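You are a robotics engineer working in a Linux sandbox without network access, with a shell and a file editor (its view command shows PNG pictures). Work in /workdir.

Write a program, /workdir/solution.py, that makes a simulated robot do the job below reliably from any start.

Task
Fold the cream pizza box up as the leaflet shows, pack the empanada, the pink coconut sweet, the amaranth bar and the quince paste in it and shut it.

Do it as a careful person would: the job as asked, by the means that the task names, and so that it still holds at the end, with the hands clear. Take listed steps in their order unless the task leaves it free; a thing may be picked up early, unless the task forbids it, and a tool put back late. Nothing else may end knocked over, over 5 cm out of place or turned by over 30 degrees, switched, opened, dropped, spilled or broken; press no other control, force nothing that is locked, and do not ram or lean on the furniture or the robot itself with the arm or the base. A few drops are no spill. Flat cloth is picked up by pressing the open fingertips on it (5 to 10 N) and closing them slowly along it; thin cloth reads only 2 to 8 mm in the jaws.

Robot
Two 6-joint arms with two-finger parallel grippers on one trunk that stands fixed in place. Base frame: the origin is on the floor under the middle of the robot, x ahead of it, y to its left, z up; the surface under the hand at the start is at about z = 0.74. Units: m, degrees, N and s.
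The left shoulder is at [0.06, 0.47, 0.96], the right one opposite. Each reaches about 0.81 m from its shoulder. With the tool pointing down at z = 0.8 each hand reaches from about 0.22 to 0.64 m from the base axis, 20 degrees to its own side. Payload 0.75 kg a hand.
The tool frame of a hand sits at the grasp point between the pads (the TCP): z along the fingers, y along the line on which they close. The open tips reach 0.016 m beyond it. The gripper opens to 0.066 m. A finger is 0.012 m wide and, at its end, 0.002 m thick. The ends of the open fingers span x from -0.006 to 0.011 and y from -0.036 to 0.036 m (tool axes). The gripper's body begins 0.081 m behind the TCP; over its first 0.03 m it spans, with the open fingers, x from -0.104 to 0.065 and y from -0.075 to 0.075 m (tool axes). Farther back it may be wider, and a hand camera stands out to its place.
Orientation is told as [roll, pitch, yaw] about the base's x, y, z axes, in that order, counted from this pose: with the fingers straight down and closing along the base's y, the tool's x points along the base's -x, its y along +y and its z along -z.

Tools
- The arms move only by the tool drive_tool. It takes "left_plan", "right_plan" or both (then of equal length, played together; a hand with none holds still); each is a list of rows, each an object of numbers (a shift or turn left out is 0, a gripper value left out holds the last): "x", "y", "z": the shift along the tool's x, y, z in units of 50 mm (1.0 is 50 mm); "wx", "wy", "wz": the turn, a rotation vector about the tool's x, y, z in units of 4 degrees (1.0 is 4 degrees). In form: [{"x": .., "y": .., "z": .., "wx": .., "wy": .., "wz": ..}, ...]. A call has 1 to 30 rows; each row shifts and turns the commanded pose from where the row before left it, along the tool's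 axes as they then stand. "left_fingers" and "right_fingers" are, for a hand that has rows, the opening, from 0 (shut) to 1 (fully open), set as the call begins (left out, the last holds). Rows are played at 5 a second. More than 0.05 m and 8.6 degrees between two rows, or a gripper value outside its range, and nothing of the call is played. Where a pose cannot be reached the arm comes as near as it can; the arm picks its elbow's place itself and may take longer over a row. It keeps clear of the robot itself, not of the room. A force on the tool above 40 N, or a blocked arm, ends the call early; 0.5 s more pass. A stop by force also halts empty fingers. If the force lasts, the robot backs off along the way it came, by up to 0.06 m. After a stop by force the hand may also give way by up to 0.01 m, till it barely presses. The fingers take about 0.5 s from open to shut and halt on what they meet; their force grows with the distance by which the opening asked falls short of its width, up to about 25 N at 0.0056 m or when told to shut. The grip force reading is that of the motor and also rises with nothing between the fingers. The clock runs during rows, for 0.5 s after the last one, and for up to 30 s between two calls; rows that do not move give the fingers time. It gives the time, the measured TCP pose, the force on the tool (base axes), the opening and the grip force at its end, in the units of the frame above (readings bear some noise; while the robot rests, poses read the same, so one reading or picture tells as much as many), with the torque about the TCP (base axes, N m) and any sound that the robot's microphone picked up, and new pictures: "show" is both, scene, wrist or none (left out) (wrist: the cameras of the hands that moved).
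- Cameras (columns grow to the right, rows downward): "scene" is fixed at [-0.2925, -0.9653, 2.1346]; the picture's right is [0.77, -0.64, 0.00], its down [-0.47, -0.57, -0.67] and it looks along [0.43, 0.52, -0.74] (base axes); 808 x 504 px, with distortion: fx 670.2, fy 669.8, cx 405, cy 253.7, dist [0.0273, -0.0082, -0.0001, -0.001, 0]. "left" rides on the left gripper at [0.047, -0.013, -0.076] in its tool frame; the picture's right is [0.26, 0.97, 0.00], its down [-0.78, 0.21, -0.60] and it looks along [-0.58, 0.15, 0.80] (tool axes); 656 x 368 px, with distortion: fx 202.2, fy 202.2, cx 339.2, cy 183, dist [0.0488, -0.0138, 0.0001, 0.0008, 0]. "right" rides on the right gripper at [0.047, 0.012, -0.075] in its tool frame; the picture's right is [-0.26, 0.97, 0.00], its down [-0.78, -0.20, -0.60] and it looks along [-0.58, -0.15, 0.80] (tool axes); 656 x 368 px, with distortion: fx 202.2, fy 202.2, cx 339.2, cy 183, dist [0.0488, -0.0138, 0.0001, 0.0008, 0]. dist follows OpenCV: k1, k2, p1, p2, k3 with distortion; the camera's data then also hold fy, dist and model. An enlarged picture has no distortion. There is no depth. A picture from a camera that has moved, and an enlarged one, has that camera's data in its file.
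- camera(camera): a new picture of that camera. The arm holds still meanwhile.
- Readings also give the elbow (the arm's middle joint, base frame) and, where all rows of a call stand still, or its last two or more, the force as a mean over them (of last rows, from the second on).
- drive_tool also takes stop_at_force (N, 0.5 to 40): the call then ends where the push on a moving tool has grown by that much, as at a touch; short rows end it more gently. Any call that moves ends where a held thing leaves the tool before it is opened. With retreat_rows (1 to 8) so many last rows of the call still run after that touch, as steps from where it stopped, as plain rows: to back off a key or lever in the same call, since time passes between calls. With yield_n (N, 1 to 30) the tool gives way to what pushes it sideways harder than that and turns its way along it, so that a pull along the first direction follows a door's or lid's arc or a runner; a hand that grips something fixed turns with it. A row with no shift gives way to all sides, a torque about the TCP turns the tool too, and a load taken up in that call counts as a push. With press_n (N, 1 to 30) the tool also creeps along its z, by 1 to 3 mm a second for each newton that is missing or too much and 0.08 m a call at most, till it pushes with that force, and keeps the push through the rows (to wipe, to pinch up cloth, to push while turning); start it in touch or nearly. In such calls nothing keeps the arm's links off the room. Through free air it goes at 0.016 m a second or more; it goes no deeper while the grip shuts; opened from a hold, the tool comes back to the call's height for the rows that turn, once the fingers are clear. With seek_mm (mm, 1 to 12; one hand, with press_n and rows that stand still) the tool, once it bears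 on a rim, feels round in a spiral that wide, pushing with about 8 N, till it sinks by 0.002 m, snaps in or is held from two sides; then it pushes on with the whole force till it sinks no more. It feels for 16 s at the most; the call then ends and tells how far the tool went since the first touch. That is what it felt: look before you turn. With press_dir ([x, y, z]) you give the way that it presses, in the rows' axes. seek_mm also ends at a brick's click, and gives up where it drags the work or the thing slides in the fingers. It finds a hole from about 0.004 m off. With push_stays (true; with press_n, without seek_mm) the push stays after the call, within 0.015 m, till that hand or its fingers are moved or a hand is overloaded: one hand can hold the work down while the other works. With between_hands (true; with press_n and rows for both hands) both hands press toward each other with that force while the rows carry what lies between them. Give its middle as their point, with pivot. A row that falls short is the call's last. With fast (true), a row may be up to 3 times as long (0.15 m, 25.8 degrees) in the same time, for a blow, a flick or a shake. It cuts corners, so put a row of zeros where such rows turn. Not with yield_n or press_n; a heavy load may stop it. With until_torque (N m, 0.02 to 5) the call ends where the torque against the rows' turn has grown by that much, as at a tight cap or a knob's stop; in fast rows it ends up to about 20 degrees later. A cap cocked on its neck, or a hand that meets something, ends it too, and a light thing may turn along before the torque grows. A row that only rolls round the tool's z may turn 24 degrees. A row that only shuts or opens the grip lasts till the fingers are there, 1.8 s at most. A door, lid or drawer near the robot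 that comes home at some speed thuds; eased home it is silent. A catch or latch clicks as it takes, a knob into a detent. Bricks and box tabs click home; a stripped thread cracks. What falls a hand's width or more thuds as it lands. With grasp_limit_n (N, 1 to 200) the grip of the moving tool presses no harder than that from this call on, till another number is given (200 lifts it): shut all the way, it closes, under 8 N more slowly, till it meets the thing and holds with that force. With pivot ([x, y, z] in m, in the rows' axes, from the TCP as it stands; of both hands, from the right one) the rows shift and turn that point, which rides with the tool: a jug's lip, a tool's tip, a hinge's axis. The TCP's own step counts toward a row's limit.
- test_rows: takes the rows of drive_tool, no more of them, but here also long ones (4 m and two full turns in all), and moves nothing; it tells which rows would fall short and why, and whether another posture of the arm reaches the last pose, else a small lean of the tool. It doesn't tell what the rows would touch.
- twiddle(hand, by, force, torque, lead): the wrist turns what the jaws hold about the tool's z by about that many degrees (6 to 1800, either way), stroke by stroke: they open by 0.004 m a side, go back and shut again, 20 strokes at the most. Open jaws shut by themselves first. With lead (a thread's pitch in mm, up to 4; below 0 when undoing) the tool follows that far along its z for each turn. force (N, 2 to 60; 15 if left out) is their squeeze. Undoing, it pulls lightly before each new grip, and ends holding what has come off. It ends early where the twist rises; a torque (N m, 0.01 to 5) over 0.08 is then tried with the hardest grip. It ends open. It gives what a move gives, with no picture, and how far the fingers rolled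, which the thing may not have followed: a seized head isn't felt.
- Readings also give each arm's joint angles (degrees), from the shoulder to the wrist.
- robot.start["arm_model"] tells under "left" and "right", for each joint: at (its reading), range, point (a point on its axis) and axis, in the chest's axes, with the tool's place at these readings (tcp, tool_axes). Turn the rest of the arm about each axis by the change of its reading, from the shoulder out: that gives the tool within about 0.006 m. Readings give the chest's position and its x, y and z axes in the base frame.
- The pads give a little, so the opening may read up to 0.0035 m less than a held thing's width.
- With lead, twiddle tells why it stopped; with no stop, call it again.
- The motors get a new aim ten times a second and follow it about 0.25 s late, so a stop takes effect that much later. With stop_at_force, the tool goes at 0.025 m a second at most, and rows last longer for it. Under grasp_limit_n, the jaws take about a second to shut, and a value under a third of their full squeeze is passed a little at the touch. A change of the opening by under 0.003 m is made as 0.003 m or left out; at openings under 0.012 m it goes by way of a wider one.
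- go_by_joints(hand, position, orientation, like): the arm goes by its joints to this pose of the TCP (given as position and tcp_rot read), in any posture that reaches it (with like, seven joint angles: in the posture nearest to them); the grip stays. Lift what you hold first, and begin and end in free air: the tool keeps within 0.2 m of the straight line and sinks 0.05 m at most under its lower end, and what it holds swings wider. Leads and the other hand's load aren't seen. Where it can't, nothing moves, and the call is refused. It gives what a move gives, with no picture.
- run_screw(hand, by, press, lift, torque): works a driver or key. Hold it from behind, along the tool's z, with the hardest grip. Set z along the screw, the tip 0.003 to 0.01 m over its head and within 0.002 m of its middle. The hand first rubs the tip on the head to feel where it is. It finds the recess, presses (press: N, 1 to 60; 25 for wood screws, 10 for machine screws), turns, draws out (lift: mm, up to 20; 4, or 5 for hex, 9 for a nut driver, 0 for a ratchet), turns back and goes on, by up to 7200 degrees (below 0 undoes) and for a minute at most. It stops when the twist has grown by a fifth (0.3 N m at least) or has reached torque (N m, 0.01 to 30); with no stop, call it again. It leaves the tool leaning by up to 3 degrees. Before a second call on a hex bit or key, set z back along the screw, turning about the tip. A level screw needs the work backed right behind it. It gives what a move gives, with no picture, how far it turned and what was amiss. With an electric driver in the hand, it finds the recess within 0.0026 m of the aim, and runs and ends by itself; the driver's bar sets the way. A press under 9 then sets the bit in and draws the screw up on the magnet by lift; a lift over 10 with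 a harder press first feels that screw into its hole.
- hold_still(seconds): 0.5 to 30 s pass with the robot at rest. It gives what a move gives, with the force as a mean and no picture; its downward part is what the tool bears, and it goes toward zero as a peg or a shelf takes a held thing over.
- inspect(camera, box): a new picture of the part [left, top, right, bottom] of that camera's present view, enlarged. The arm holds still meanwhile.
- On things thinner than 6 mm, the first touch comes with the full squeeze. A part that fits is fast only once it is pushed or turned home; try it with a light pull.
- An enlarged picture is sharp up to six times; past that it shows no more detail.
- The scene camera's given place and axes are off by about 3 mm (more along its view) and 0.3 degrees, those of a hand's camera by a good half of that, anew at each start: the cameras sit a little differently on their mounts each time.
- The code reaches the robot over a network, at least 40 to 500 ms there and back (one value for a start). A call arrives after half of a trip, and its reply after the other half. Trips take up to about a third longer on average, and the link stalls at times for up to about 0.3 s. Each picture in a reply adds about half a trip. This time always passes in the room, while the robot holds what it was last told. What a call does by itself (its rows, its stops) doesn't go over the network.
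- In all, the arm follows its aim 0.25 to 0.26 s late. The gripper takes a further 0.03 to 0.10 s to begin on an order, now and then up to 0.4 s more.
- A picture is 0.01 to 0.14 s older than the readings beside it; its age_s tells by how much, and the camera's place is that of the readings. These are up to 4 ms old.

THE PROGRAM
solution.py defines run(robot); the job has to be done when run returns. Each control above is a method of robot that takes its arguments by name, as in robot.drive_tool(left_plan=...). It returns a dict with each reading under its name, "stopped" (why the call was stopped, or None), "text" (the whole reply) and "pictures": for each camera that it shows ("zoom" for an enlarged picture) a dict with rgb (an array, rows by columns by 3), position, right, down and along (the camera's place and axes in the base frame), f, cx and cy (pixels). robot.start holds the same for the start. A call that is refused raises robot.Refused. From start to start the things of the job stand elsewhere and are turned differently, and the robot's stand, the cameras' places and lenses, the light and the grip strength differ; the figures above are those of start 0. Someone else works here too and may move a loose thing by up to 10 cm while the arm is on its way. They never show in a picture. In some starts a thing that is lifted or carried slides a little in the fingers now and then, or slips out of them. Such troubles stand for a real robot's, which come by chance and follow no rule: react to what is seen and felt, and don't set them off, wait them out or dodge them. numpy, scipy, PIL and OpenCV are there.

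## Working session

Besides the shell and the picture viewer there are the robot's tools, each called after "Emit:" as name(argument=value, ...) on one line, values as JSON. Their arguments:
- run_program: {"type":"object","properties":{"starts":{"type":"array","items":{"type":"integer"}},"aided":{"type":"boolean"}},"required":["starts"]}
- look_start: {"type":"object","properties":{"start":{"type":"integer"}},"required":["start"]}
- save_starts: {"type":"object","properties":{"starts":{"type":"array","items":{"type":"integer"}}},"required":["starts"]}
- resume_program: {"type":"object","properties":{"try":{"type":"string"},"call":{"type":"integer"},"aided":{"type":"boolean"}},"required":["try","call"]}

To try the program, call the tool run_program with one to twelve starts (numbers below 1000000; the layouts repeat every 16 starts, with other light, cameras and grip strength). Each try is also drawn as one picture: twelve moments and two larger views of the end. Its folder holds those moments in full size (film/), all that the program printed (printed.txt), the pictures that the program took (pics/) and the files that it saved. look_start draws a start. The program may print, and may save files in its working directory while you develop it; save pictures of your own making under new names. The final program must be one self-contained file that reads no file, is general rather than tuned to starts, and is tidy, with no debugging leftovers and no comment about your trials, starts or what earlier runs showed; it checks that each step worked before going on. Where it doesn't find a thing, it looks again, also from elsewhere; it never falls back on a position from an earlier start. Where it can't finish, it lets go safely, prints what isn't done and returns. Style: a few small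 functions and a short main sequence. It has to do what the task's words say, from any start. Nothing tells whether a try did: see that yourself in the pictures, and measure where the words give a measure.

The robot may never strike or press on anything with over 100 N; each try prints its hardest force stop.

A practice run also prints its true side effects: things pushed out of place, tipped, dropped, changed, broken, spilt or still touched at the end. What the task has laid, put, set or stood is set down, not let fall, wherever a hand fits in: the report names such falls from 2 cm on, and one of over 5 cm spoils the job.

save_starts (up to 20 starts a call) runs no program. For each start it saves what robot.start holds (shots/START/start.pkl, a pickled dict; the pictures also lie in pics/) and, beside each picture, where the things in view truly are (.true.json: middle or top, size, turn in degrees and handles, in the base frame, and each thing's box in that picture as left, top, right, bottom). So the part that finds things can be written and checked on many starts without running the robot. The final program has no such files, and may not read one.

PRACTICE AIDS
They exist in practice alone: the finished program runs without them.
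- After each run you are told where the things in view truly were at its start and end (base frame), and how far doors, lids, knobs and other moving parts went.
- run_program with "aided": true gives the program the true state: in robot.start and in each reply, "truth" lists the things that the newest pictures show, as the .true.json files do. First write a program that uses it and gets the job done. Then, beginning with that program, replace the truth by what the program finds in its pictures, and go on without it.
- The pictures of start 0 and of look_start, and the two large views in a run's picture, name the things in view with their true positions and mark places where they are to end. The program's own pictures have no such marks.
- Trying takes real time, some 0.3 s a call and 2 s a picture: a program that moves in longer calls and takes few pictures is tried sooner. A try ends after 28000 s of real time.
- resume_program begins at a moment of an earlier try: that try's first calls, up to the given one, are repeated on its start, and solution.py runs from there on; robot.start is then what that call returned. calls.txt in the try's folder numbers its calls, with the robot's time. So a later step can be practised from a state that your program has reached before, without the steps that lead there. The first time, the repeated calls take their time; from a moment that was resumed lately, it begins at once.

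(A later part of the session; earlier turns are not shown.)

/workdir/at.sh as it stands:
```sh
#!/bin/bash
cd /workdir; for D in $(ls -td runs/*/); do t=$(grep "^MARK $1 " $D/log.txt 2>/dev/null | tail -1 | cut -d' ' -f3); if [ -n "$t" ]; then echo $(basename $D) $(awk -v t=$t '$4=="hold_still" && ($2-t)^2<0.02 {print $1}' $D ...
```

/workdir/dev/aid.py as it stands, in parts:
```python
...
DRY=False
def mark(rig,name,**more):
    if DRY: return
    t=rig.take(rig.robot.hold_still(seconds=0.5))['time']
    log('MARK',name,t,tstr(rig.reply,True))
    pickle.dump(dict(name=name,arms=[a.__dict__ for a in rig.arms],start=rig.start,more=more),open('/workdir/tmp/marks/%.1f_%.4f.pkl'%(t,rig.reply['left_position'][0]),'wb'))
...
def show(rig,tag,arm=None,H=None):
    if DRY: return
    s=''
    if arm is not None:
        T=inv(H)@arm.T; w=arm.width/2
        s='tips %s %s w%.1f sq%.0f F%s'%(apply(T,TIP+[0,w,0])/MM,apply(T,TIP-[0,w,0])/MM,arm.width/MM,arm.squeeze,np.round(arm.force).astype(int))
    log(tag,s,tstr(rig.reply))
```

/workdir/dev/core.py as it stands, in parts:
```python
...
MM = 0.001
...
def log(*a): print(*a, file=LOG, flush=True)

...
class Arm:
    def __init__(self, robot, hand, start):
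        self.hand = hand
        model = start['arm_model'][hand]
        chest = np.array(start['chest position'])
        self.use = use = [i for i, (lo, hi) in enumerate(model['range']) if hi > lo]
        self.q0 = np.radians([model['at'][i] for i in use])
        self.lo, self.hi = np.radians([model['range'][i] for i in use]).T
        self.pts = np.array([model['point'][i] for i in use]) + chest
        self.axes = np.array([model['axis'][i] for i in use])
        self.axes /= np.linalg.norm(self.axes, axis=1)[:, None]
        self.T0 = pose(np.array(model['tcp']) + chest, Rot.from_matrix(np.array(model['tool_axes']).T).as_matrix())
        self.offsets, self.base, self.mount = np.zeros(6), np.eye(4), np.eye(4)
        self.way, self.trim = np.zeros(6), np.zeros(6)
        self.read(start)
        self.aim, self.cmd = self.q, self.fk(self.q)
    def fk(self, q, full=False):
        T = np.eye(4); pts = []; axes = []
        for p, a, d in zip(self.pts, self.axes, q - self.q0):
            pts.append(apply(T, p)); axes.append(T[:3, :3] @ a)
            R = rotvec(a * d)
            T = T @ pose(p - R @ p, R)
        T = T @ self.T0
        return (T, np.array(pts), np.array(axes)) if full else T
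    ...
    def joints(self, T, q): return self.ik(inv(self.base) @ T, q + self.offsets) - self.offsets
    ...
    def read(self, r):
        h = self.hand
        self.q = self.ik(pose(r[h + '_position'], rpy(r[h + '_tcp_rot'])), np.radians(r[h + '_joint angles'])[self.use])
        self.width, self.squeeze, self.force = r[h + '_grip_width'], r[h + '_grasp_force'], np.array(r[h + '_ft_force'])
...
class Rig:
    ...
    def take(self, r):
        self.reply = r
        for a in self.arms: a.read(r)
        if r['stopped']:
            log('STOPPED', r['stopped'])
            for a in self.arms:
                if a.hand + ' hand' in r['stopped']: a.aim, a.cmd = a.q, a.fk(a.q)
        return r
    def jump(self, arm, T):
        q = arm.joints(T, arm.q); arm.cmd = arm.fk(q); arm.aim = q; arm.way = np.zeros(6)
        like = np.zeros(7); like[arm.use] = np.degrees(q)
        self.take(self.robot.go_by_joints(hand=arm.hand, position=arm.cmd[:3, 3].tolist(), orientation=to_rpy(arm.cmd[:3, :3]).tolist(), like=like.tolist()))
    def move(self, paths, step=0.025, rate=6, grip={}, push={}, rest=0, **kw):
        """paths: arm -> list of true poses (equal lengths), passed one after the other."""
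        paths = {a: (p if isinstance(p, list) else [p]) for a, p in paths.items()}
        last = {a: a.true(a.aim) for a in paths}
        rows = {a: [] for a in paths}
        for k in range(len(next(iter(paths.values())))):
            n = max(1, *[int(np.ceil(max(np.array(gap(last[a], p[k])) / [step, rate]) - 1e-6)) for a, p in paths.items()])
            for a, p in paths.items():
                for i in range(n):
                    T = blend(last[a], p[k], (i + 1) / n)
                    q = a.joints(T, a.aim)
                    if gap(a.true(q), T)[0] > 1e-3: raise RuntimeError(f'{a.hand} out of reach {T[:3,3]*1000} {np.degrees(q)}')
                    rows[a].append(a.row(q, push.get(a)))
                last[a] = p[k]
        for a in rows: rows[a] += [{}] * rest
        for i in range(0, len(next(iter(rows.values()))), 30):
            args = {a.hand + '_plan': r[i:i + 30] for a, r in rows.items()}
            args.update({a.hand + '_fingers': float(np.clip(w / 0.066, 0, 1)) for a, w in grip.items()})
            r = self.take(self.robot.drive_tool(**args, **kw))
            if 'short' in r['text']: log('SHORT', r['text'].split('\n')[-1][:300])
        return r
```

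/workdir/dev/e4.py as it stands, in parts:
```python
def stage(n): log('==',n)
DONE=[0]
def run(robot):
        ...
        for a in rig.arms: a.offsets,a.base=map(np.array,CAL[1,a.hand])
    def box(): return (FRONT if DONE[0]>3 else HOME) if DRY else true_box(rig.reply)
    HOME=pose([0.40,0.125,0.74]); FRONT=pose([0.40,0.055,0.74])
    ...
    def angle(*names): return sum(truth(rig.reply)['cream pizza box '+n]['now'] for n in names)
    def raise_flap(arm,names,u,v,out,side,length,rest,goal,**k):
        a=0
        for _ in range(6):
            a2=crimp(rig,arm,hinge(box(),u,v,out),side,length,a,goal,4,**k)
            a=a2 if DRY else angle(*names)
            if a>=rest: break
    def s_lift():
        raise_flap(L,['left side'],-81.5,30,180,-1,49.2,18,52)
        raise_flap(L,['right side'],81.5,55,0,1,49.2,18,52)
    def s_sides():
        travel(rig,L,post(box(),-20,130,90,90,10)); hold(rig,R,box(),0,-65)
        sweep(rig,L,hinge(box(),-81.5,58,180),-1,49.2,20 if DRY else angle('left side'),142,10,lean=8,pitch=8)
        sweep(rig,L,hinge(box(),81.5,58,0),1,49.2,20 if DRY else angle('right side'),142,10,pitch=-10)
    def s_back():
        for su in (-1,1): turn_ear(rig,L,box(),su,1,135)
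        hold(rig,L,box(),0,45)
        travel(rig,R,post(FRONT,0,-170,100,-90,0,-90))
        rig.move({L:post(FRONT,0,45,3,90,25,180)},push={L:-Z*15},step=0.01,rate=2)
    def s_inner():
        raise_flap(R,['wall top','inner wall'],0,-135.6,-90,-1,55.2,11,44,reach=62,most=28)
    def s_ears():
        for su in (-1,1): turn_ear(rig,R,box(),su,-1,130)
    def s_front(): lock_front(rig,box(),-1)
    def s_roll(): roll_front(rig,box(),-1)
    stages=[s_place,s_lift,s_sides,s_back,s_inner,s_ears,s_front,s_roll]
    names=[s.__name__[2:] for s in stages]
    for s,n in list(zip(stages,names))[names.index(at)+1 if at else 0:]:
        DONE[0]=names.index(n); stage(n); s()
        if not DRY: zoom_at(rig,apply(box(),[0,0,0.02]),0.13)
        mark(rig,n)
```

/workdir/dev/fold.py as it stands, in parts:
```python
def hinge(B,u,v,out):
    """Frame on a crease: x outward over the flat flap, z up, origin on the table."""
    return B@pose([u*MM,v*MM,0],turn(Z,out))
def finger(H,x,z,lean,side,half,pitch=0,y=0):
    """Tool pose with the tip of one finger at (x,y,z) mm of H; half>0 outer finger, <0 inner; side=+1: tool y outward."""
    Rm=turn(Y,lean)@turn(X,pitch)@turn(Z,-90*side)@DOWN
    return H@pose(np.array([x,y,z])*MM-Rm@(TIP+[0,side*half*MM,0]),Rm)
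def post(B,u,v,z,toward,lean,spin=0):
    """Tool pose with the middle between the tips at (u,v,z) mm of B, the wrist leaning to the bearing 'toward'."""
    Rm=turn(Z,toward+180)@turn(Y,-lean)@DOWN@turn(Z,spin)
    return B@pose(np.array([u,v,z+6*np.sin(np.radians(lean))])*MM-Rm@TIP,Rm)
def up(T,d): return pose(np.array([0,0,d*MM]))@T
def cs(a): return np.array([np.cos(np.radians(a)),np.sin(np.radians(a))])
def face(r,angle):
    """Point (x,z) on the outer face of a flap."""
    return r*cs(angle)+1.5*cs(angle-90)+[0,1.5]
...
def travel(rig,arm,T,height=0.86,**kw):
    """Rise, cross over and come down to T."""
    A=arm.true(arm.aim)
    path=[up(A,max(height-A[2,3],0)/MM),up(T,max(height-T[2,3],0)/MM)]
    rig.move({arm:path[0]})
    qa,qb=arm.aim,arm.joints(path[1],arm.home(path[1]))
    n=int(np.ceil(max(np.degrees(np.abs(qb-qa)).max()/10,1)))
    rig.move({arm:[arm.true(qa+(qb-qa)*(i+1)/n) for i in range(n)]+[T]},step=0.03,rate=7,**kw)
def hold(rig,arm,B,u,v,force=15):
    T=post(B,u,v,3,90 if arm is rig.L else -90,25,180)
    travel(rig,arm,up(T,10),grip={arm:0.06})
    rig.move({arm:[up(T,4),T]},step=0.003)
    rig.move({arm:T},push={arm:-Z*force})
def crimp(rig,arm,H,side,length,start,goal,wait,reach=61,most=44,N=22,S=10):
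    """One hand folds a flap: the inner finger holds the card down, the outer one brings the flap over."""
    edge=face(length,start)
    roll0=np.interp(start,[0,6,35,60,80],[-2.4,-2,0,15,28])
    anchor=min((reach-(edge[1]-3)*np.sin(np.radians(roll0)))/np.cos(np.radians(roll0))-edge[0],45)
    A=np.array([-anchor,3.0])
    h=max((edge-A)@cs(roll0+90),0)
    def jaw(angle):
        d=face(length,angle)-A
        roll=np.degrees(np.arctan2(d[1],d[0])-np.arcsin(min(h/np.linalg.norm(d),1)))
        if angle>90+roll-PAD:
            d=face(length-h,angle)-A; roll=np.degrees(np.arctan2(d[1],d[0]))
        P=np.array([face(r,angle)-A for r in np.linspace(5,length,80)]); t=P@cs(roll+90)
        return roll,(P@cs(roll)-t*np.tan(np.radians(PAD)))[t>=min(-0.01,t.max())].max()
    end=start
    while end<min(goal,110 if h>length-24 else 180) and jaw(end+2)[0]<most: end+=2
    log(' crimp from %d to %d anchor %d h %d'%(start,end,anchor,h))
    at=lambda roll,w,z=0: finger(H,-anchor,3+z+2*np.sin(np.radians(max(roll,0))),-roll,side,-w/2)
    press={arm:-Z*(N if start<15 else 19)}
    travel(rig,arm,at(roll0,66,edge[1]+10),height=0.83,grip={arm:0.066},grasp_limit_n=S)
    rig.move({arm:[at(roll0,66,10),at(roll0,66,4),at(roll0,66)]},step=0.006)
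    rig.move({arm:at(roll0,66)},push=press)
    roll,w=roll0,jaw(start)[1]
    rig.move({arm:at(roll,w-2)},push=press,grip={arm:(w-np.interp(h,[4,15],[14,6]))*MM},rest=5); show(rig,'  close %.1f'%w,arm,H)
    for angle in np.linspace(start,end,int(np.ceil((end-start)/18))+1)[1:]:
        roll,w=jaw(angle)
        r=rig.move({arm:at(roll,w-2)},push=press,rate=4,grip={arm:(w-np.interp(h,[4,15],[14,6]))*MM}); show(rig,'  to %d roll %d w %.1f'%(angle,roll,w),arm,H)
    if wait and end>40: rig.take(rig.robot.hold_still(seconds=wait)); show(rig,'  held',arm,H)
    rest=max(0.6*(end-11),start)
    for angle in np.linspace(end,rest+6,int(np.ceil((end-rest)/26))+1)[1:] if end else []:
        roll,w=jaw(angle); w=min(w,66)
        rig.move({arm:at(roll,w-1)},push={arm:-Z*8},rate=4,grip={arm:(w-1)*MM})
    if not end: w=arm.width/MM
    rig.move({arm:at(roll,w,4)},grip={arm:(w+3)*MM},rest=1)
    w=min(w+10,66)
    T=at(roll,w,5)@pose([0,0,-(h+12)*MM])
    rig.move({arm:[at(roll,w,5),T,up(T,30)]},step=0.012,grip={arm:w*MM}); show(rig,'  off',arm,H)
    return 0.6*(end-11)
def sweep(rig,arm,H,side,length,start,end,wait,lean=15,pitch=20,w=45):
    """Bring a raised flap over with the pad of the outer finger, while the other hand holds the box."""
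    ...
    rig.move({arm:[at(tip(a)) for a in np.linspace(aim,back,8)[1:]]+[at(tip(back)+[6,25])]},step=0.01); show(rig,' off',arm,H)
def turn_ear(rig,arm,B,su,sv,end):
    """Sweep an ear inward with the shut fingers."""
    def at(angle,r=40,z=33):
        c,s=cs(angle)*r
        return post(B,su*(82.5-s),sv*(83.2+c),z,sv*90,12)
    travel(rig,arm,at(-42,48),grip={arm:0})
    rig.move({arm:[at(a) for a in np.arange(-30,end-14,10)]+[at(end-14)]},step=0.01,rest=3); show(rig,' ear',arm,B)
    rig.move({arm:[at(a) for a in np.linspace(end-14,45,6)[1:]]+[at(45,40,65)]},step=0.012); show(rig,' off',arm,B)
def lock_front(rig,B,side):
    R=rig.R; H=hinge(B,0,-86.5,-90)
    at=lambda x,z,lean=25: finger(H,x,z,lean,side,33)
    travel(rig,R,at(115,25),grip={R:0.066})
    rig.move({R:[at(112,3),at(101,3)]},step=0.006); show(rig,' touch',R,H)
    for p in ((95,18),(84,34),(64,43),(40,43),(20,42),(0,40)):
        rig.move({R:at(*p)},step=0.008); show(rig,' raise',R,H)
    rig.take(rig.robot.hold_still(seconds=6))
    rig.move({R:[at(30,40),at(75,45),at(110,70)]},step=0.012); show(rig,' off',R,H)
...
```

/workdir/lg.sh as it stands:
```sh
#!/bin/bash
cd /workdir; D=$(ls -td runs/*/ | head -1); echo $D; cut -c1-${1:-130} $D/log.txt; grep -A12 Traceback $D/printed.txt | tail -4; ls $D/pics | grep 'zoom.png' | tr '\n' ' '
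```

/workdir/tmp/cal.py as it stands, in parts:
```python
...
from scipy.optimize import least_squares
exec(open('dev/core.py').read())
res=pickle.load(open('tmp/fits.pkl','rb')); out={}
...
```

```bash
cd /workdir && python3 - <<'E'
s=open('dev/core.py').read()
s=s.replace("if a.hand + ' hand' in r['stopped']: a.aim, a.cmd = a.q, a.fk(a.q)","if a.hand + ' hand' in r['stopped']: a.aim, a.cmd, a.lost = a.q, a.fk(a.q), True")
s=s.replace("q = arm.joints(T, arm.q); arm.cmd = arm.fk(q); arm.aim = q; arm.way = np.zeros(6)","q = arm.joints(T, arm.q); arm.cmd = arm.fk(q); arm.aim = q; arm.way = np.zeros(6); arm.lost = False")
s=s.replace("self.way, self.trim = np.zeros(6), np.zeros(6)","self.way, self.trim, self.lost = np.zeros(6), np.zeros(6), False")
s=s.replace("log('STOPPED', r['stopped'])","log('STOPPED', r['stopped'][:90])")
open('dev/core.py','w').write(s)
s=open('dev/fold.py').read()
s=s.replace("    rig.move({arm:path[0]})\n","    rig.move({arm:path[0]})\n    if arm.lost: rig.jump(arm,up(path[0],10))\n")
s=s.replace("roll0=np.interp(start,[0,6,35,60,80],[-2.4,-2,0,15,28])","roll0=np.interp(start,[0,6,35,55,80],[-2.4,-2,0,17,30])")
s=s.replace("while end<min(goal,110 if h>length-24 else 180)","while end<min(goal,36 if start<4 else 110 if h>length-23 else 180)")
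s=s.replace("; show(rig,'  close %.1f'%w,arm,H)","")
s=s.replace("; show(rig,'  to %d roll %d w %.1f'%(angle,roll,w),arm,H)","\n        if VERB or angle==end: show(rig,'  to %d roll %d w %.1f'%(angle,roll,w),arm,H)")
s=s.replace("rig.take(rig.robot.hold_still(seconds=wait)); show(rig,'  held',arm,H)","rig.take(rig.robot.hold_still(seconds=wait if end>=goal else 2))")
s=s.replace("show(rig,'  off',arm,H)\n    return","show(rig,'  off')\n    return")
s=s.replace("PAD=4.7","PAD=4.7; VERB=False")
open('dev/fold.py','w').write(s)
s=open('dev/e4.py').read()
a=s.index('    def raise_flap'); b=s.index('    def s_back')
s=s[:a]+'''    def raise_flap(arm,names,u,v,out,side,length,rest,goal,wait=10,**k):
        a=0
        for _ in range(7):
            a2=crimp(rig,arm,hinge(box(),u,v,out),side,length,a,goal,wait,**k)
            a=a2 if DRY else angle(*names)
            if a>=rest: break
    def s_sides():
        raise_flap(L,['right side'],81.5,40,0,1,49.2,76,142,most=42)
        raise_flap(L,['left side'],-81.5,30,180,-1,49.2,76,142,most=42)
'''+s[b:]
s=s.replace("s_place,s_lift,s_sides","s_place,s_sides").replace("DONE[0]>3","DONE[0]>2")
s=s.replace("        mark(rig,n)\n","        mark(rig,n)\n        if n==STOP and not DRY: break\n").replace("DONE=[0]","DONE=[0]; STOP='back'")
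open('dev/e4.py','w').write(s)
E
./mk.sh core.py aid.py cal.py fold.py e4.py; python3 dry.py
```

```text
12:33:14
place      
sides      l low=33 crimp:248<raise_flap:331<s_sides:336
back       
inner      
ears       
front      
roll       
```

Emit:
resume_program(try="016_start1", call=11, aided=true)

```text
start 1: the program ran to its end; ended at 337 s after 196 calls; force stops 0; side effects: sweet box is still touched; picture: runs/022_start1/film.png
truly, at the start (base frame, m): cream pizza box middle [0.428, 0.063, 0.741], turned 1.0 degrees; empanada middle [0.444, -0.359, 0.759], turned -163.0 degrees; cream pizza box inside top [0.428, 0.065, 0.743], turned 1.0 degrees; pink coconut sweet middle [0.413, -0.279, 0.759], turned 107.0 degrees; amaranth bar middle [0.512, -0.249, 0.758], turned -167.0 degrees; quince paste middle [0.542, -0.328, 0.758], turned -159.0 degrees; cream pizza box left side middle [0.322, 0.062, 0.741], turned to 0.0 degrees (shut 90.0, open 0.0); sweets board middle [0.478, -0.303, 0.744], turned 107.0 degrees; cream pizza box left front ear middle [0.323, -0.05, 0.741], turned to -0.0 degrees (shut 90.0, open 0.0); cream pizza box front wall middle [0.429, -0.048, 0.741], turned to -0.0 degrees (shut 90.0, open 0.0); cream pizza box wall top middle [0.429, -0.076, 0.741], turned to -0.0 degrees (shut 90.0, open 0.0); cream pizza box left back ear middle [0.321, 0.173, 0.741], turned to 0.0 degrees (shut 90.0, open 0.0); cream pizza box back wall middle [0.427, 0.175, 0.741], turned to -0.0 degrees (shut 90.0, open 0.0); cream pizza box inner wall middle [0.43, -0.103, 0.741], turned to 0.0 degrees (shut 90.0, open 0.0); cream pizza box right side middle [0.534, 0.065, 0.741], turned to 0.0 degrees (shut 90.0, open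 0.0); cream pizza box right front ear middle [0.535, -0.048, 0.741], turned to -0.0 degrees (shut 90.0, open 0.0)
truly, at the end (base frame, m): cream pizza box middle [0.393, 0.061, 0.741], turned -14.0 degrees; empanada middle [0.444, -0.359, 0.759], turned -163.0 degrees; cream pizza box inside top [0.393, 0.062, 0.743], turned -14.0 degrees; pink coconut sweet middle [0.413, -0.279, 0.759], turned 107.0 degrees; quince paste middle [0.542, -0.328, 0.758], turned -159.0 degrees; cream pizza box back wall middle [0.419, 0.169, 0.742], turned to 0.0 degrees (shut 90.0, open 0.0); cream pizza box left back ear middle [0.328, 0.191, 0.762], turned to -0.4 degrees (shut 90.0, open 0.0); cream pizza box right back ear middle [0.511, 0.146, 0.762], turned to 1.1 degrees (shut 90.0, open 0.0); cream pizza box left side middle [0.301, 0.083, 0.763], turned to 58.7 degrees (shut 90.0, open 0.0); cream pizza box right side middle [0.486, 0.038, 0.762], turned to 56.3 degrees (shut 90.0, open 0.0); cream pizza box right front ear middle [0.458, -0.071, 0.762], turned to 1.0 degrees (shut 90.0, open 0.0); cream pizza box inner wall middle [0.354, -0.101, 0.742], turned to -0.0 degrees (shut 90.0, open 0.0); cream pizza box wall top middle [0.36, -0.075, 0.742], turned to -0.0 degrees (shut 90.0, open 0.0); cream pizza box front wall middle [0.367, -0.048, 0.742], turned to 0.1 degrees (shut 90.0, open 0.0); cream pizza box lid middle [0.444, 0.272, 0.742], turned to -0.0 degrees (shut 90.0, open 0.0); cream pizza box left front ear middle [0.275, -0.026, 0.762], turned to -0.1 degrees (shut 90.0, open 0.0)
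truly, parts that move: cream pizza box left side turns from 90 (shut) to 0 (open) degrees: 0 at the start, 0 to 102 on the way, 58.7 at the end; cream pizza box left front ear turns from 90 (shut) to 0 (open) degrees: -0 at the start, -0.1 to -0 on the way, -0.1 at the end; cream pizza box front wall turns from 90 (shut) to 0 (open) degrees: -0 at the start, -0 to 0.2 on the way, 0.1 at the end; cream pizza box wall top turns from 90 (shut) to 0 (open) degrees: -0 at the start, -0 to -0 on the way, -0 at the end; cream pizza box left back ear turns from 90 (shut) to 0 (open) degrees: 0 at the start, -10.9 to 12.5 on the way, -0.4 at the end; cream pizza box back wall turns from 90 (shut) to 0 (open) degrees: -0 at the start, -0.2 to 4.4 on the way, 0 at the end; cream pizza box inner wall turns from 90 (shut) to 0 (open) degrees: 0 at the start, 0 to 0 on the way, -0 at the end; cream pizza box right side turns from 90 (shut) to 0 (open) degrees: 0 at the start, 0 to 99.8 on the way, 56.3 at the end
```

```bash
cd /workdir && ./lg.sh 140
```

```text
runs/022_start1/
== sides
 crimp from 0 to 36 anchor 11 h 0
  to 36 roll 26 w 58.6 tips [34.5  4.4 28.1] [-15.9   3.8   3.8] w56.0 sq9 F[ 14 -11  17] box(403,114,741|2 t0) SR34 
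  off  box(405,111,742|1 t0) SR12 
 crimp from 12 to 64 anchor 12 h 8
  to 64 roll 40 w 53.7 tips [23.9  4.4 36. ] [-14.5   3.4   4.6] w49.6 sq8 F[ 16 -11  15] box(400,113,741|2 t0) SR60 
  off  box(399,109,742|2 t0) SR30 
 crimp from 30 to 88 anchor 17 h 22
  to 88 roll 40 w 45.2 tips [12.   3.5 29.8] [-18.    2.9   4.3] w39.4 sq1 F[ 0  1 19] box(389,112,741|2 t0) SR81 
  off  box(387,111,742|2 t0) SR43 
 crimp from 43 to 95 anchor 20 h 23
  to 95 roll 41 w 43.0 tips [ 6.7  2.6 27.9] [-21.    2.3   4.2] w36.4 sq0 F[-2  1 18] box(385,112,741|2 t0) SR100 
  off  box(380,111,742|1 t0) SR53 
 crimp from 53 to 93 anchor 22 h 21
  to 93 roll 41 w 45.8 tips [ 5.1  1.3 29.6] [-24.1   1.1   4.1] w38.8 sq0 F[-2  0 18] box(378,112,741|2 t0) SR99 
  off  box(374,112,742|1 t0) SR57 
 crimp from 56 to 92 anchor 23 h 21
  to 92 roll 41 w 46.6 tips [ 6.9  2.  29.9] [-23.3   1.6   4.2] w39.6 sq0 F[-1  0 17] box(374,113,741|1 t0) SR99 
  off  box(371,113,742|1 t0) SR57 
 crimp from 57 to 93 anchor 23 h 21
  to 93 roll 41 w 46.5 tips [ 5.3  0.2 30. ] [-25.    0.    4.2] w39.8 sq0 F[-2  0 18] box(370,115,741|1 t0) SR99 
  off  box(368,114,742|1 t0) SR58 
 crimp from 0 to 36 anchor 11 h 0
  to 36 roll 26 w 58.6 tips [-9.9  1.3  3.8] [41.1  0.6 28.7] w56.8 sq10 F[-14   9  20] box(368,115,741|1 t0) SL36 
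  off  box(371,115,742|1 t0) SL13 
 crimp from 12 to 66 anchor 12 h 9
  to 66 roll 41 w 53.1 tips [-11.6   0.7   4.4] [26.8  0.2 37.7] w50.8 sq9 F[-16  12  25] box(371,115,741|1 t0) SL67 
  off  box(375,115,742|1 t0) SL32 
 crimp from 31 to 91 anchor 18 h 23
  to 91 roll 41 w 43.7 tips [-16.7   0.5   4.1] [10.7  0.5 27.8] w36.2 sq0 F[-14   8  17] box(374,115,741|1 t0) SL100 
  off  box(377,115,742|1 t0) SL54 
 crimp from 53 to 91 anchor 22 h 21
  to 91 roll 41 w 46.5 tips [-20.    0.6   4.2] [ 9.8  0.8 29.4] w39.0 sq0 F[-14  10  16] box(376,115,741|1 t0) SL99 
  off  box(380,114,742|1 t0) SL56 
 crimp from 56 to 92 anchor 23 h 21
  to 92 roll 41 w 46.7 tips [-21.6   2.2   4. ] [ 9.   2.1 29.8] w40.0 sq0 F[-15   9  17] box(379,114,741|1 t0) SL100 
  off  box(382,114,742|1 t0) SL58 
 crimp from 57 to 93 anchor 23 h 21
  to 93 roll 41 w 46.4 tips [-22.6   2.2   4.2] [ 7.   2.2 29.3] w38.8 sq0 F[-14  10  16] box(381,114,741|0 t0) SL102 
  off  box(385,114,742|1 t0) SL59 
 crimp from 59 to 93 anchor 24 h 21
  to 93 roll 40 w 46.9 tips [-22.6   2.6   4.1] [ 7.4  2.7 29.2] w39.2 sq0 F[-14  10  16] box(383,115,741|0 t0) SL102 
  off  box(388,114,742|0 t0) SL59 
MARK sides 287.8 box(388,114,742|0 t0) SL59 SR57 FL0 BL0 BR0 FW0 WT0 IW0 BW0 WL0 
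== back
 ear tips [-41.9  59.4  37.3] [-45.5  59.4  37.2] w3.6 sq12 F[-8  9  4] box(440,58,748|1 t4) SL76 BL-2 BW4 
 off tips [-49.4 106.6  66.1] [-52.2 106.6  66.1] w2.8 sq10 F[-1  0 -8] box(406,91,758|-11 t8) BL-11 BW2 
 ear tips [55.3 60.3 39.5] [51.9 60.3 39.4] w3.4 sq11 F[-14  11   6] box(550,18,745|-4 t3) SL78 BL4 
 off tips [ 57.8 108.4  67.7] [ 55.  108.4  67.7] w2.8 sq10 F[-2  0 -7] box(530,51,755|-18 t8) BL-8 
MARK back 336.9 box(393,61,741|-14 t0) SL59 SR56 FR1 BL0 BR1 FW0 WT0 IW0 BW0 LID0 
224_zoom.png 246_zoom.png 
```

```bash
cd /workdir && python3 - <<'E'
s=open('dev/e4.py').read()
a=s.index('    def s_sides'); b=s.index('    def s_back')
s=s[:a]+'''    def s_lift():
        raise_flap(L,['right side'],81.5,55,0,1,49.2,11,60,most=40)
        raise_flap(L,['left side'],-81.5,30,180,-1,49.2,11,60,most=40)
    def s_sides():
        travel(rig,L,post(box(),-20,130,90,90,10)); hold(rig,R,box(),0,-65)
        sweep(rig,L,hinge(box(),-81.5,58,180),-1,49.2,20 if DRY else angle('left side'),142,10,lean=8,pitch=8)
        sweep(rig,L,hinge(box(),81.5,58,0),1,49.2,20 if DRY else angle('right side'),142,10,pitch=-10)
'''+s[b:]
s=s.replace("s_place,s_sides","s_place,s_lift,s_sides").replace("DONE[0]>2","DONE[0]>3")
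open('dev/e4.py','w').write(s)
E
./mk.sh core.py aid.py cal.py fold.py e4.py; python3 dry.py
```

```text
12:42:39
place      
lift       
sides      l platf=14 sweep:268<s_sides:339
back       
inner      
ears       
front      
roll       
```

Emit:
resume_program(try="016_start1", call=11, aided=true)

```text
start 1: the program ran to its end; ended at 173 s after 65 calls; force stops 0; side effects: sweet box is still touched; picture: runs/023_start1/film.png
truly, at the start (base frame, m): cream pizza box middle [0.428, 0.063, 0.741], turned 1.0 degrees; empanada middle [0.444, -0.359, 0.759], turned -163.0 degrees; cream pizza box inside top [0.428, 0.065, 0.743], turned 1.0 degrees; pink coconut sweet middle [0.413, -0.279, 0.759], turned 107.0 degrees; amaranth bar middle [0.512, -0.249, 0.758], turned -167.0 degrees; quince paste middle [0.542, -0.328, 0.758], turned -159.0 degrees; cream pizza box left side middle [0.322, 0.062, 0.741], turned to 0.0 degrees (shut 90.0, open 0.0); sweets board middle [0.478, -0.303, 0.744], turned 107.0 degrees; cream pizza box left front ear middle [0.323, -0.05, 0.741], turned to -0.0 degrees (shut 90.0, open 0.0); cream pizza box front wall middle [0.429, -0.048, 0.741], turned to -0.0 degrees (shut 90.0, open 0.0); cream pizza box wall top middle [0.429, -0.076, 0.741], turned to -0.0 degrees (shut 90.0, open 0.0); cream pizza box left back ear middle [0.321, 0.173, 0.741], turned to 0.0 degrees (shut 90.0, open 0.0); cream pizza box back wall middle [0.427, 0.175, 0.741], turned to -0.0 degrees (shut 90.0, open 0.0); cream pizza box inner wall middle [0.43, -0.103, 0.741], turned to 0.0 degrees (shut 90.0, open 0.0); cream pizza box right side middle [0.534, 0.065, 0.741], turned to 0.0 degrees (shut 90.0, open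 0.0); cream pizza box right front ear middle [0.535, -0.048, 0.741], turned to -0.0 degrees (shut 90.0, open 0.0)
truly, at the end (base frame, m): cream pizza box middle [0.407, 0.063, 0.741], turned 1.0 degrees; cream pizza box inside top [0.407, 0.065, 0.743], turned 1.0 degrees; pink coconut sweet middle [0.413, -0.279, 0.759], turned 107.0 degrees; quince paste middle [0.542, -0.328, 0.758], turned -159.0 degrees; cream pizza box back wall middle [0.405, 0.175, 0.741], turned to 0.0 degrees (shut 90.0, open 0.0); cream pizza box left side middle [0.321, 0.062, 0.766], turned to 79.9 degrees (shut 90.0, open 0.0); cream pizza box right back ear middle [0.49, 0.175, 0.766], turned to 4.6 degrees (shut 90.0, open 0.0); cream pizza box left back ear middle [0.32, 0.173, 0.766], turned to 1.3 degrees (shut 90.0, open 0.0); cream pizza box right side middle [0.494, 0.065, 0.766], turned to 77.3 degrees (shut 90.0, open 0.0); cream pizza box inner wall middle [0.41, -0.103, 0.742], turned to -0.0 degrees (shut 90.0, open 0.0); cream pizza box wall top middle [0.409, -0.076, 0.742], turned to 0.2 degrees (shut 90.0, open 0.0); cream pizza box front wall middle [0.409, -0.048, 0.742], turned to 0.1 degrees (shut 90.0, open 0.0); cream pizza box left front ear middle [0.323, -0.051, 0.766], turned to -1.1 degrees (shut 90.0, open 0.0); cream pizza box right front ear middle [0.496, -0.048, 0.765], turned to -1.3 degrees (shut 90.0, open 0.0); cream pizza box lid middle [0.404, 0.281, 0.741], turned to -0.0 degrees (shut 90.0, open 0.0); cream pizza box left lid wing middle [0.308, 0.282, 0.742], turned to 0.1 degrees (shut 90.0, open 0.0)
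truly, parts that move: cream pizza box left side turns from 90 (shut) to 0 (open) degrees: 0 at the start, 0 to 135.4 on the way, 79.9 at the end; cream pizza box left front ear turns from 90 (shut) to 0 (open) degrees: -0 at the start, -5.2 to -0 on the way, -1.1 at the end; cream pizza box front wall turns from 90 (shut) to 0 (open) degrees: -0 at the start, -0 to 1.1 on the way, 0.1 at the end; cream pizza box wall top turns from 90 (shut) to 0 (open) degrees: -0 at the start, -0 to 0.2 on the way, 0.2 at the end; cream pizza box left back ear turns from 90 (shut) to 0 (open) degrees: 0 at the start, -2.1 to 1.3 on the way, 1.3 at the end; cream pizza box back wall turns from 90 (shut) to 0 (open) degrees: -0 at the start, -0 to -0 on the way, 0 at the end; cream pizza box inner wall turns from 90 (shut) to 0 (open) degrees: 0 at the start, 0 to 0 on the way, -0 at the end; cream pizza box right side turns from 90 (shut) to 0 (open) degrees: 0 at the start, 0 to 131.6 on the way, 77.3 at the end
```

```bash
cd /workdir && ./lg.sh 140
```

```text
runs/023_start1/
== lift
 crimp from 0 to 36 anchor 11 h 0
  to 36 roll 26 w 58.6 tips [35.   4.2 28.4] [-16.6   3.4   3.9] w57.2 sq9 F[ 15 -12  16] box(404,113,741|2 t0) SR35 
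  off  box(405,112,742|1 t0) SR12 
 crimp from 0 to 36 anchor 11 h 0
  to 36 roll 26 w 58.6 tips [-10.3  -0.    3.5] [41.4 -0.3 28.8] w57.6 sq8 F[-14  11  21] box(404,111,741|1 t0) SL36 
  off  box(406,112,742|1 t0) SL12 
MARK lift 50.5 box(406,112,742|1 t0) SL12 SR12 FL0 BL0 BR0 FW0 WT0 BW0 LID0 WL0 
== sides
 touch tips [ 2.4 -0.1  9.9] [48.3 -0.2  3.6] w46.4 sq0 F[-7  7  5] box(406,112,741|1 t0) 
 swept tips [-75.1   2.4  37.5] [-31.5   2.4  31.3] w44.0 sq0 F[-10   6   8] box(414,110,741|-2 t0) SL127 
 more 145 tips [-75.7   2.2  36.8] [-32.2   2.1  30.6] w44.0 sq1 F[-10   7   9] box(414,110,741|-2 t0) SL129 
 more 147 tips [-77.4   2.3  35.3] [-33.8   2.2  29.1] w44.0 sq0 F[-10   5   8] box(414,110,741|-2 t0) SL132 
 held tips [-79.6   2.1  34. ] [-35.7   2.3  27.7] w44.4 sq2 F[-8  7  7] box(414,110,741|-2 t0) SL135 FL-5 BL-2 
 off tips [-18.6  -0.6  69.4] [24.7 -0.5 63.2] w43.8 sq0 F[ 8 -8 -5] box(414,110,741|-2 t0) SL80 FL-1 
 touch tips [45.3 -0.5  3.5] [ 2.8 -0.7 14.8] w44.0 sq0 F[ 28 -13  -6] box(414,110,741|-2 t0) 
 swept tips [-22.1   4.3  37.2] [-65.3   3.9  47.5] w44.4 sq2 F[20 -6  0] box(403,114,741|2 t0) SR102 
 more 160 tips [-31.    1.6  25. ] [-73.7   1.2  35.3] w44.0 sq0 F[ 9 -1 10] box(403,114,741|2 t0) SR126 
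 held tips [-32.9   1.5  23.2] [-75.5   1.2  33.6] w43.8 sq0 F[ 5  0 11] box(403,114,741|2 t0) SR132 FR-10 
 off tips [26.4 -0.2 69.7] [-16.   -0.2  80.7] w43.8 sq0 F[-9  3 -4] box(403,114,741|2 t0) SR77 FR-1 
MARK sides 119.0 box(403,114,741|2 t0) SL80 SR77 FL-1 FR-1 BR0 FW0 WT0 IW0 BW0 WR0 
== back
 ear tips [-47.5  63.5  35.5] [-47.5  63.5  35.5] w0.0 sq0 F[-11  10   3] box(414,109,741|0 t0) SL126 BL0 
 off tips [-54.1 111.5  66.1] [-54.5 111.5  66.1] w0.4 sq0 F[-2  1 -9] box(415,109,741|-1 t0) SL80 
 ear tips [53.2 67.  36.8] [53.2 67.  36.8] w0.0 sq0 F[-10  10   4] box(413,110,741|0 t0) SR130 
 off tips [ 55.1 111.3  65.5] [ 54.7 111.3  65.5] w0.4 sq0 F[-2  1 -7] box(409,111,741|2 t0) SR78 BR5 
MARK back 172.9 box(407,63,741|1 t0) SL80 SR77 FL-1 BL1 BR5 FW0 WT0 IW0 BW0 LID0 
043_zoom.png 074_zoom.png 098_zoom.png 
```

```bash
cd /workdir && python3 - <<'E'
s=open('dev/fold.py').read()
a=s.index('def turn_ear'); b=s.index('def lock_front')
s=s[:a]+'''def turn_ear(rig,arm,B,su,sv,end,r=38,w=36,wait=4):
    """Sweep an ear inward with the tip of the outer finger, low down so that the side wall stays upright."""
    def at(angle,out=0,z=7):
        c,s=cs(angle)
        return post(B,su*(82.5-r*s+2*c+out-w/2),sv*(83.2+r*c+2*s+6),z,sv*90,20,180)
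    travel(rig,arm,at(0,17,60),grip={arm:w*MM})
    rig.move({arm:[at(0,16,20),at(0,8)]},step=0.012); show(rig,' down',arm,B)
    for part in np.array_split(np.arange(0,end+1,7.5),4):
        rig.move({arm:[at(a) for a in part]},step=0.01); show(rig,' ear %d'%part[-1],arm,B)
    rig.take(rig.robot.hold_still(seconds=wait)); show(rig,' held',arm,B)
    rig.move({arm:[at(a) for a in np.linspace(end,60,6)[1:]]+[at(55,0,65)]},step=0.012); show(rig,' off',arm,B)
'''+s[b:]
open('dev/fold.py','w').write(s)
s=open('dev/e4.py').read()
s=s.replace("        for su in (-1,1): turn_ear(rig,L,box(),su,1,135)\n        hold(rig,L,box(),0,45)","        for su in (-1,1): turn_ear(rig,L,box(),su,1,135)\n        hold(rig,L,box(),0,25)")
s=s.replace("post(FRONT,0,45,3,90,25,180)","post(FRONT,0,25,3,90,25,180)").replace("STOP='back'","STOP='ears'")
s=s.replace("turn_ear(rig,R,box(),su,-1,130)","turn_ear(rig,R,box(),su,-1,135,42)")
s=s.replace("s_back,s_inner,s_ears","s_back,s_ears,s_inner")
open('dev/e4.py','w').write(s)
E
./mk.sh core.py aid.py cal.py fold.py e4.py; python3 dry.py; ./at.sh sides
```

```text
12:48:39
place      
lift       
sides      l platf=14 sweep:268<s_sides:342
back       
ears       
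inner      
front      
roll       apart=11 roll_front:311<s_roll:354
023_start1 57
```

Emit:
resume_program(try="023_start1", call=57, aided=true)

```text
start 1: the program ran to its end; ended at 237 s after 50 calls; force stops 0; side effects: sweet box is still touched; picture: runs/024_start1/film.png
truly, at the start (base frame, m): cream pizza box middle [0.428, 0.063, 0.741], turned 1.0 degrees; empanada middle [0.444, -0.359, 0.759], turned -163.0 degrees; cream pizza box inside top [0.428, 0.065, 0.743], turned 1.0 degrees; pink coconut sweet middle [0.413, -0.279, 0.759], turned 107.0 degrees; amaranth bar middle [0.512, -0.249, 0.758], turned -167.0 degrees; quince paste middle [0.542, -0.328, 0.758], turned -159.0 degrees; cream pizza box left side middle [0.322, 0.062, 0.741], turned to 0.0 degrees (shut 90.0, open 0.0); sweets board middle [0.478, -0.303, 0.744], turned 107.0 degrees; cream pizza box left front ear middle [0.323, -0.05, 0.741], turned to -0.0 degrees (shut 90.0, open 0.0); cream pizza box front wall middle [0.429, -0.048, 0.741], turned to -0.0 degrees (shut 90.0, open 0.0); cream pizza box wall top middle [0.429, -0.076, 0.741], turned to -0.0 degrees (shut 90.0, open 0.0); cream pizza box left back ear middle [0.321, 0.173, 0.741], turned to 0.0 degrees (shut 90.0, open 0.0); cream pizza box back wall middle [0.427, 0.175, 0.741], turned to -0.0 degrees (shut 90.0, open 0.0); cream pizza box inner wall middle [0.43, -0.103, 0.741], turned to 0.0 degrees (shut 90.0, open 0.0); cream pizza box right side middle [0.534, 0.065, 0.741], turned to 0.0 degrees (shut 90.0, open 0.0); cream pizza box right front ear middle [0.535, -0.048, 0.741], turned to -0.0 degrees (shut 90.0, open 0.0)
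truly, at the end (base frame, m): cream pizza box middle [0.405, 0.06, 0.741], turned 1.0 degrees; cream pizza box inside top [0.405, 0.062, 0.743], turned 1.0 degrees; pink coconut sweet middle [0.413, -0.279, 0.759], turned 107.0 degrees; amaranth bar middle [0.512, -0.249, 0.758], turned -167.0 degrees; quince paste middle [0.542, -0.328, 0.758], turned -159.0 degrees; cream pizza box right front ear middle [0.467, -0.029, 0.773], turned to 78.1 degrees (shut 90.0, open 0.0); cream pizza box back wall middle [0.403, 0.171, 0.741], turned to 0.0 degrees (shut 90.0, open 0.0); cream pizza box right back ear middle [0.467, 0.151, 0.773], turned to 75.7 degrees (shut 90.0, open 0.0); cream pizza box left back ear middle [0.341, 0.15, 0.772], turned to 73.6 degrees (shut 90.0, open 0.0); cream pizza box front wall middle [0.406, -0.051, 0.742], turned to 0.0 degrees (shut 90.0, open 0.0); cream pizza box wall top middle [0.407, -0.079, 0.742], turned to 0.1 degrees (shut 90.0, open 0.0); cream pizza box left side middle [0.317, 0.059, 0.765], turned to 74.7 degrees (shut 90.0, open 0.0); cream pizza box right side middle [0.493, 0.061, 0.765], turned to 73.1 degrees (shut 90.0, open 0.0); cream pizza box inner wall middle [0.407, -0.107, 0.742], turned to -0.0 degrees (shut 90.0, open 0.0); cream pizza box left front ear middle [0.346, -0.03, 0.773], turned to 78.5 degrees (shut 90.0, open 0.0); cream pizza box lid middle [0.402, 0.277, 0.741], turned to -0.0 degrees (shut 90.0, open 0.0)
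truly, parts that move: cream pizza box left side turns from 90 (shut) to 0 (open) degrees: 0 at the start, 0 to 135.4 on the way, 74.7 at the end; cream pizza box left front ear turns from 90 (shut) to 0 (open) degrees: -0 at the start, -5.2 to 136.5 on the way, 78.5 at the end; cream pizza box front wall turns from 90 (shut) to 0 (open) degrees: -0 at the start, -0 to 1.1 on the way, 0 at the end; cream pizza box wall top turns from 90 (shut) to 0 (open) degrees: -0 at the start, -0 to 0.1 on the way, 0.1 at the end; cream pizza box left back ear turns from 90 (shut) to 0 (open) degrees: 0 at the start, -2.1 to 128.4 on the way, 73.6 at the end; cream pizza box back wall turns from 90 (shut) to 0 (open) degrees: -0 at the start, -0 to -0 on the way, 0 at the end; cream pizza box inner wall turns from 90 (shut) to 0 (open) degrees: 0 at the start, 0 to 0 on the way, -0 at the end; cream pizza box right side turns from 90 (shut) to 0 (open) degrees: 0 at the start, 0 to 131.6 on the way, 73.1 at the end
```

```bash
cd /workdir && ./lg.sh 140
```

```text
runs/024_start1/
== back
 down tips [-92.8 127.9   9.7] [-56.8 127.9   9.6] w36.0 sq0 F[-8  4  5] box(403,114,741|2 t0) 
 ear 30 tips [-67.1 123.4   8.2] [-30.7 123.2   8.1] w36.4 sq1 F[-11   4   5] box(403,114,741|2 t0) BL27 
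 ear 67 tips [-48.8 107.3   9.2] [-12.6 107.4   9.2] w36.2 sq0 F[-10   6   4] box(403,114,741|2 t0) BL62 
 ear 105 tips [-45.8  83.3   8.9] [-9.8 83.4  8.8] w36.0 sq0 F[-8  7  4] box(403,114,741|2 t0) SL77 BL98 
 ear 135 tips [-52.7  66.    8.7] [-16.7  66.    8.8] w36.0 sq0 F[-8  9  4] box(403,114,741|2 t0) SL74 BL128 
 held tips [-51.5  64.9   8.7] [-15.5  64.8   9. ] w36.0 sq0 F[-4  5  3] box(403,114,741|2 t0) 
 off tips [-53.1 114.1  66.1] [-17.1 113.9  66. ] w36.0 sq0 F[-3  0 -8] box(403,114,741|2 t0) BL74 
 down tips [ 56.3 127.4   9.2] [ 92.3 127.4   9.3] w36.0 sq0 F[ 4 -1  4] box(403,114,741|2 t0) 
 ear 30 tips [ 31.1 124.7   9.5] [ 67.3 124.9   9.6] w36.2 sq0 F[15 -3 -7] box(403,114,741|2 t0) SR80 BR24 
 ear 67 tips [ 13.9 107.2   9.2] [ 49.9 107.4   9.3] w36.0 sq0 F[11 -2 -7] box(403,114,741|2 t0) BR61 
 ear 105 tips [ 9.6 83.5  8.8] [45.6 83.5  8.7] w36.0 sq0 F[-11   7   4] box(403,114,741|2 t0) SR78 BR98 
 ear 135 tips [17.4 65.9  9. ] [53.4 66.   8.9] w36.0 sq0 F[-12   7   4] box(403,114,741|2 t0) SR74 BR131 
 held tips [18.4 65.   9. ] [54.4 65.   8.9] w36.0 sq0 F[-8  5  3] box(403,114,741|2 t0) BR133 
 off tips [ 16.7 113.   64.7] [ 52.7 112.8  64.8] w36.0 sq0 F[-2 -1 -7] box(403,114,741|2 t0) BR76 
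MARK back 186.8 box(405,64,741|1 t0) SL74 SR72 FL-1 BL74 BR76 FW0 WT0 IW0 BW0 LID0 
== ears
 down tips [ -57.9 -131.7    9.4] [ -93.9 -131.6    9.4] w36.0 sq0 F[-7 -8  6] box(405,61,741|1 t0) 
 ear 30 tips [ -28.4 -125.6    8.1] [ -64.6 -125.7    8.1] w36.2 sq1 F[-10  -8   3] box(405,61,741|1 t0) SL81 FL31 
 ear 67 tips [  -8.9 -107.6    7.6] [ -44.9 -107.8    7.7] w36.0 sq0 F[-10 -11   4] box(405,61,741|1 t0) FL70 
 ear 105 tips [ -5.  -81.7   7.7] [-41.  -82.    7.8] w36.0 sq1 F[-10 -12   4] box(405,61,741|1 t0) SL79 FL106 
 ear 135 tips [-14.7 -63.4   7.8] [-50.7 -63.6   7.9] w36.0 sq0 F[ -7 -12   4] box(405,61,741|1 t0) SL75 FL136 
 held tips [-14.3 -62.4   8. ] [-50.3 -62.7   8.1] w36.0 sq0 F[-4 -8  4] box(405,61,741|1 t0) 
 off tips [ -13.9 -116.1   65.6] [ -49.9 -116.1   65.8] w36.0 sq0 F[ 0  0 -7] box(405,61,741|1 t0) FL78 
 down tips [  92.3 -132.1    8.2] [  56.3 -132.     8.3] w36.0 sq0 F[3 1 5] box(405,60,741|1 t0) 
 ear 30 tips [  65.7 -129.3    8. ] [  29.5 -129.1    7.9] w36.2 sq0 F[14  9 -6] box(405,60,741|1 t0) SR81 
 ear 67 tips [  47.6 -108.6    9. ] [  11.4 -108.6    8.7] w36.2 sq1 F[ -9 -10   4] box(405,60,741|1 t0) SR78 
 ear 105 tips [ 42.3 -82.6   8.4] [  6.3 -82.5   8.4] w36.0 sq0 F[-11 -13   4] box(405,60,741|1 t0) 
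 ear 135 tips [ 51.3 -63.3   8.1] [ 15.3 -63.3   8.1] w36.0 sq0 F[-13 -15   4] box(405,60,741|1 t0) SR74 
 held tips [ 51.5 -62.3   8.4] [ 15.5 -62.4   8.4] w36.0 sq0 F[ -9 -10   3] box(405,60,741|1 t0) 
 off tips [  48.9 -115.4   66. ] [  12.9 -115.4   66.2] w36.0 sq0 F[-1 -1 -7] box(405,60,741|1 t0) 
MARK ears 236.8 box(405,60,741|1 t0) SL75 SR73 FL78 FR78 BL74 BR76 FW0 WT0 IW0 BW0 
111_zoom.png 136_zoom.png 
```

View /workdir/runs/024_start1/pics/136_zoom.png

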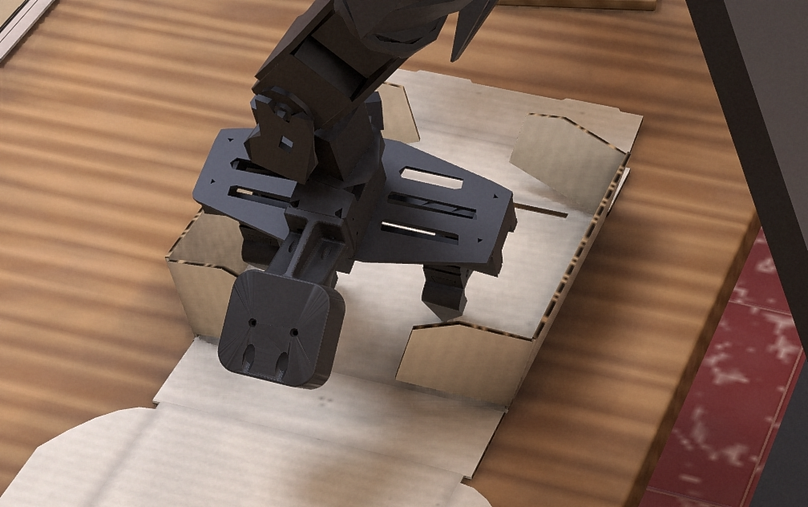

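```bash
cd /workdir
./at.sh ears
```

```text
024_start1 107
```

```bash
cd /workdir && python3 - <<'E'
s=open('dev/fold.py').read()
a=s.index('def lock_front')
s=s[:a]+'''def lift_front(rig,B,side,end=45,F=10):
    """Press a fingertip against the edge of the flat front flap and carry it up."""
    R=rig.R; H=hinge(B,0,-86.5,-90); w=30
    at=lambda p: finger(H,*p,10,side,w/2)
    edge=lambda a: np.array([0,1.5])+104.3*cs(a)+1.2*cs(a-90)
    travel(rig,R,at((112,25)),grip={R:w*MM})
    rig.move({R:[at((112,3)),at((112,0))]},step=0.004,push={R:-Z*3}); show(rig,' down',R,H)
    rig.move({R:at(edge(0))},step=0.004,push={R:-Z*3}); show(rig,' touch',R,H)
    rig.move({R:at(edge(0))},push={R:-Z*3-H[:3,0]*F},rest=1); show(rig,' push',R,H)
    for part in np.array_split(np.arange(3,end+1,3),4):
        c,s=cs(part.mean())
        rig.move({R:[at(edge(a)) for a in part]},push={R:-F*(H[:3,0]*c+Z*s)}); show(rig,' lift %d'%part[-1],R,H)
    rig.take(rig.robot.hold_still(seconds=2))
    rig.move({R:[at(edge(a)) for a in np.linspace(end,end/2,4)]+[at(edge(end/2)+[12,5]),at(edge(end/2)+[15,30])]}); show(rig,' off',R,H)
def roll_front(rig,B,side,start):
    R=rig.R; H=hinge(B,0,-86.5,-90)
    def tip(phi,s=30):
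        return np.array([0,50.6])+6.8*cs((phi+90)/2)+s*cs(phi)+2*cs(phi-90)
    at=lambda p,w,lean=25: finger(H,*p,lean,side,-w/2-2*(w<5))
    arc=lambda a: face(104.3,a)-[np.interp(a,[start,start+5,70,90],[1,3,3,0]),np.interp(a,[10,50,90],[10,12,20])]
    travel(rig,R,at(arc(start)+[12,20],0),grip={R:0},grasp_limit_n=200)
    rig.move({R:[at(arc(start)+[10,0],0),at(arc(start),0)]},step=0.006); show(rig,' touch',R,H)
    for part in np.array_split(np.linspace(start,90,19)[1:],3):
        rig.move({R:[at(arc(a),0) for a in part]},step=0.008); show(rig,' raise %d'%part[-1],R,H)
    for phi,w in ((105,12),(120,24),(135,36),(150,46),(165,46)):
        rig.move({R:at(tip(phi),w)},step=0.004,grip={R:w*MM}); show(rig,' roll %d'%phi,R,H)
    for phi in (180,195,210,225,240,255,270):
        p=tip(phi); lean=np.interp(phi,[180,270],[25,0]); w=(1.5-p[0])/np.cos(np.radians(lean))
        rig.move({R:at(p,w,lean)},step=0.004,rate=3,grip={R:(w-1)*MM}); show(rig,' pinch %d'%phi,R,H)
    rig.move({R:at(p,9.8,0)},grip={R:0},rest=4); show(rig,' shut',R,H)
    if not DRY: log(rig.reply['text'][-300:])
    rig.move({R:at(p+[-9,0],28,0)},grip={R:0.028},rest=2); show(rig,' open',R,H)
    rig.move({R:at(p+[-9,60],28,0)}); show(rig,' off',R,H)
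'''
s=s.replace("def hold(rig,arm,B,u,v,force=15):","def hold(rig,arm,B,u,v,force=15,w=60):").replace("grip={arm:0.06})","grip={arm:w*MM})")
open('dev/fold.py','w').write(s)
s=open('dev/e4.py').read()
a=s.index('    def s_inner'); b=s.index('    def s_ears')
s=s[:a]+s[b:]
s=s.replace("s_ears,s_inner,","s_ears,")
s=s.replace("def s_front(): lock_front(rig,box(),-1)","def s_front():\n        hold(rig,L,box(),0,42,20,24); lift_front(rig,box(),-1)")
s=s.replace("roll_front(rig,box(),-1)","roll_front(rig,box(),-1,18 if DRY else angle('front wall'))").replace("STOP='ears'","STOP='roll'")
s=s.replace("        DONE[0]=names.index(n); stage(n); s()\n","        DONE[0]=names.index(n); stage(n); s()\n")
open('dev/e4.py','w').write(s)
s=open('dev/core.py').read()
s=s.replace("        for a in rows: rows[a] += [{}] * rest\n","        for a in rows: rows[a] += [{}] * rest\n")
s=s.replace("            if 'short' in r['text']","            if 'heard' in r['text'] or 'sound' in r['text']: log('SOUND',[l for l in r['text'].split('\\n') if 'heard' in l or 'sound' in l])\n            if 'short' in r['text']")
open('dev/core.py','w').write(s)
E
./mk.sh core.py aid.py cal.py fold.py e4.py; python3 dry.py
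```

```text
12:56:53
place      
lift       
sides      l platf=14 sweep:269<s_sides:351
back       
ears       
front      
roll       apart=29 roll_front:320<s_roll:362
```

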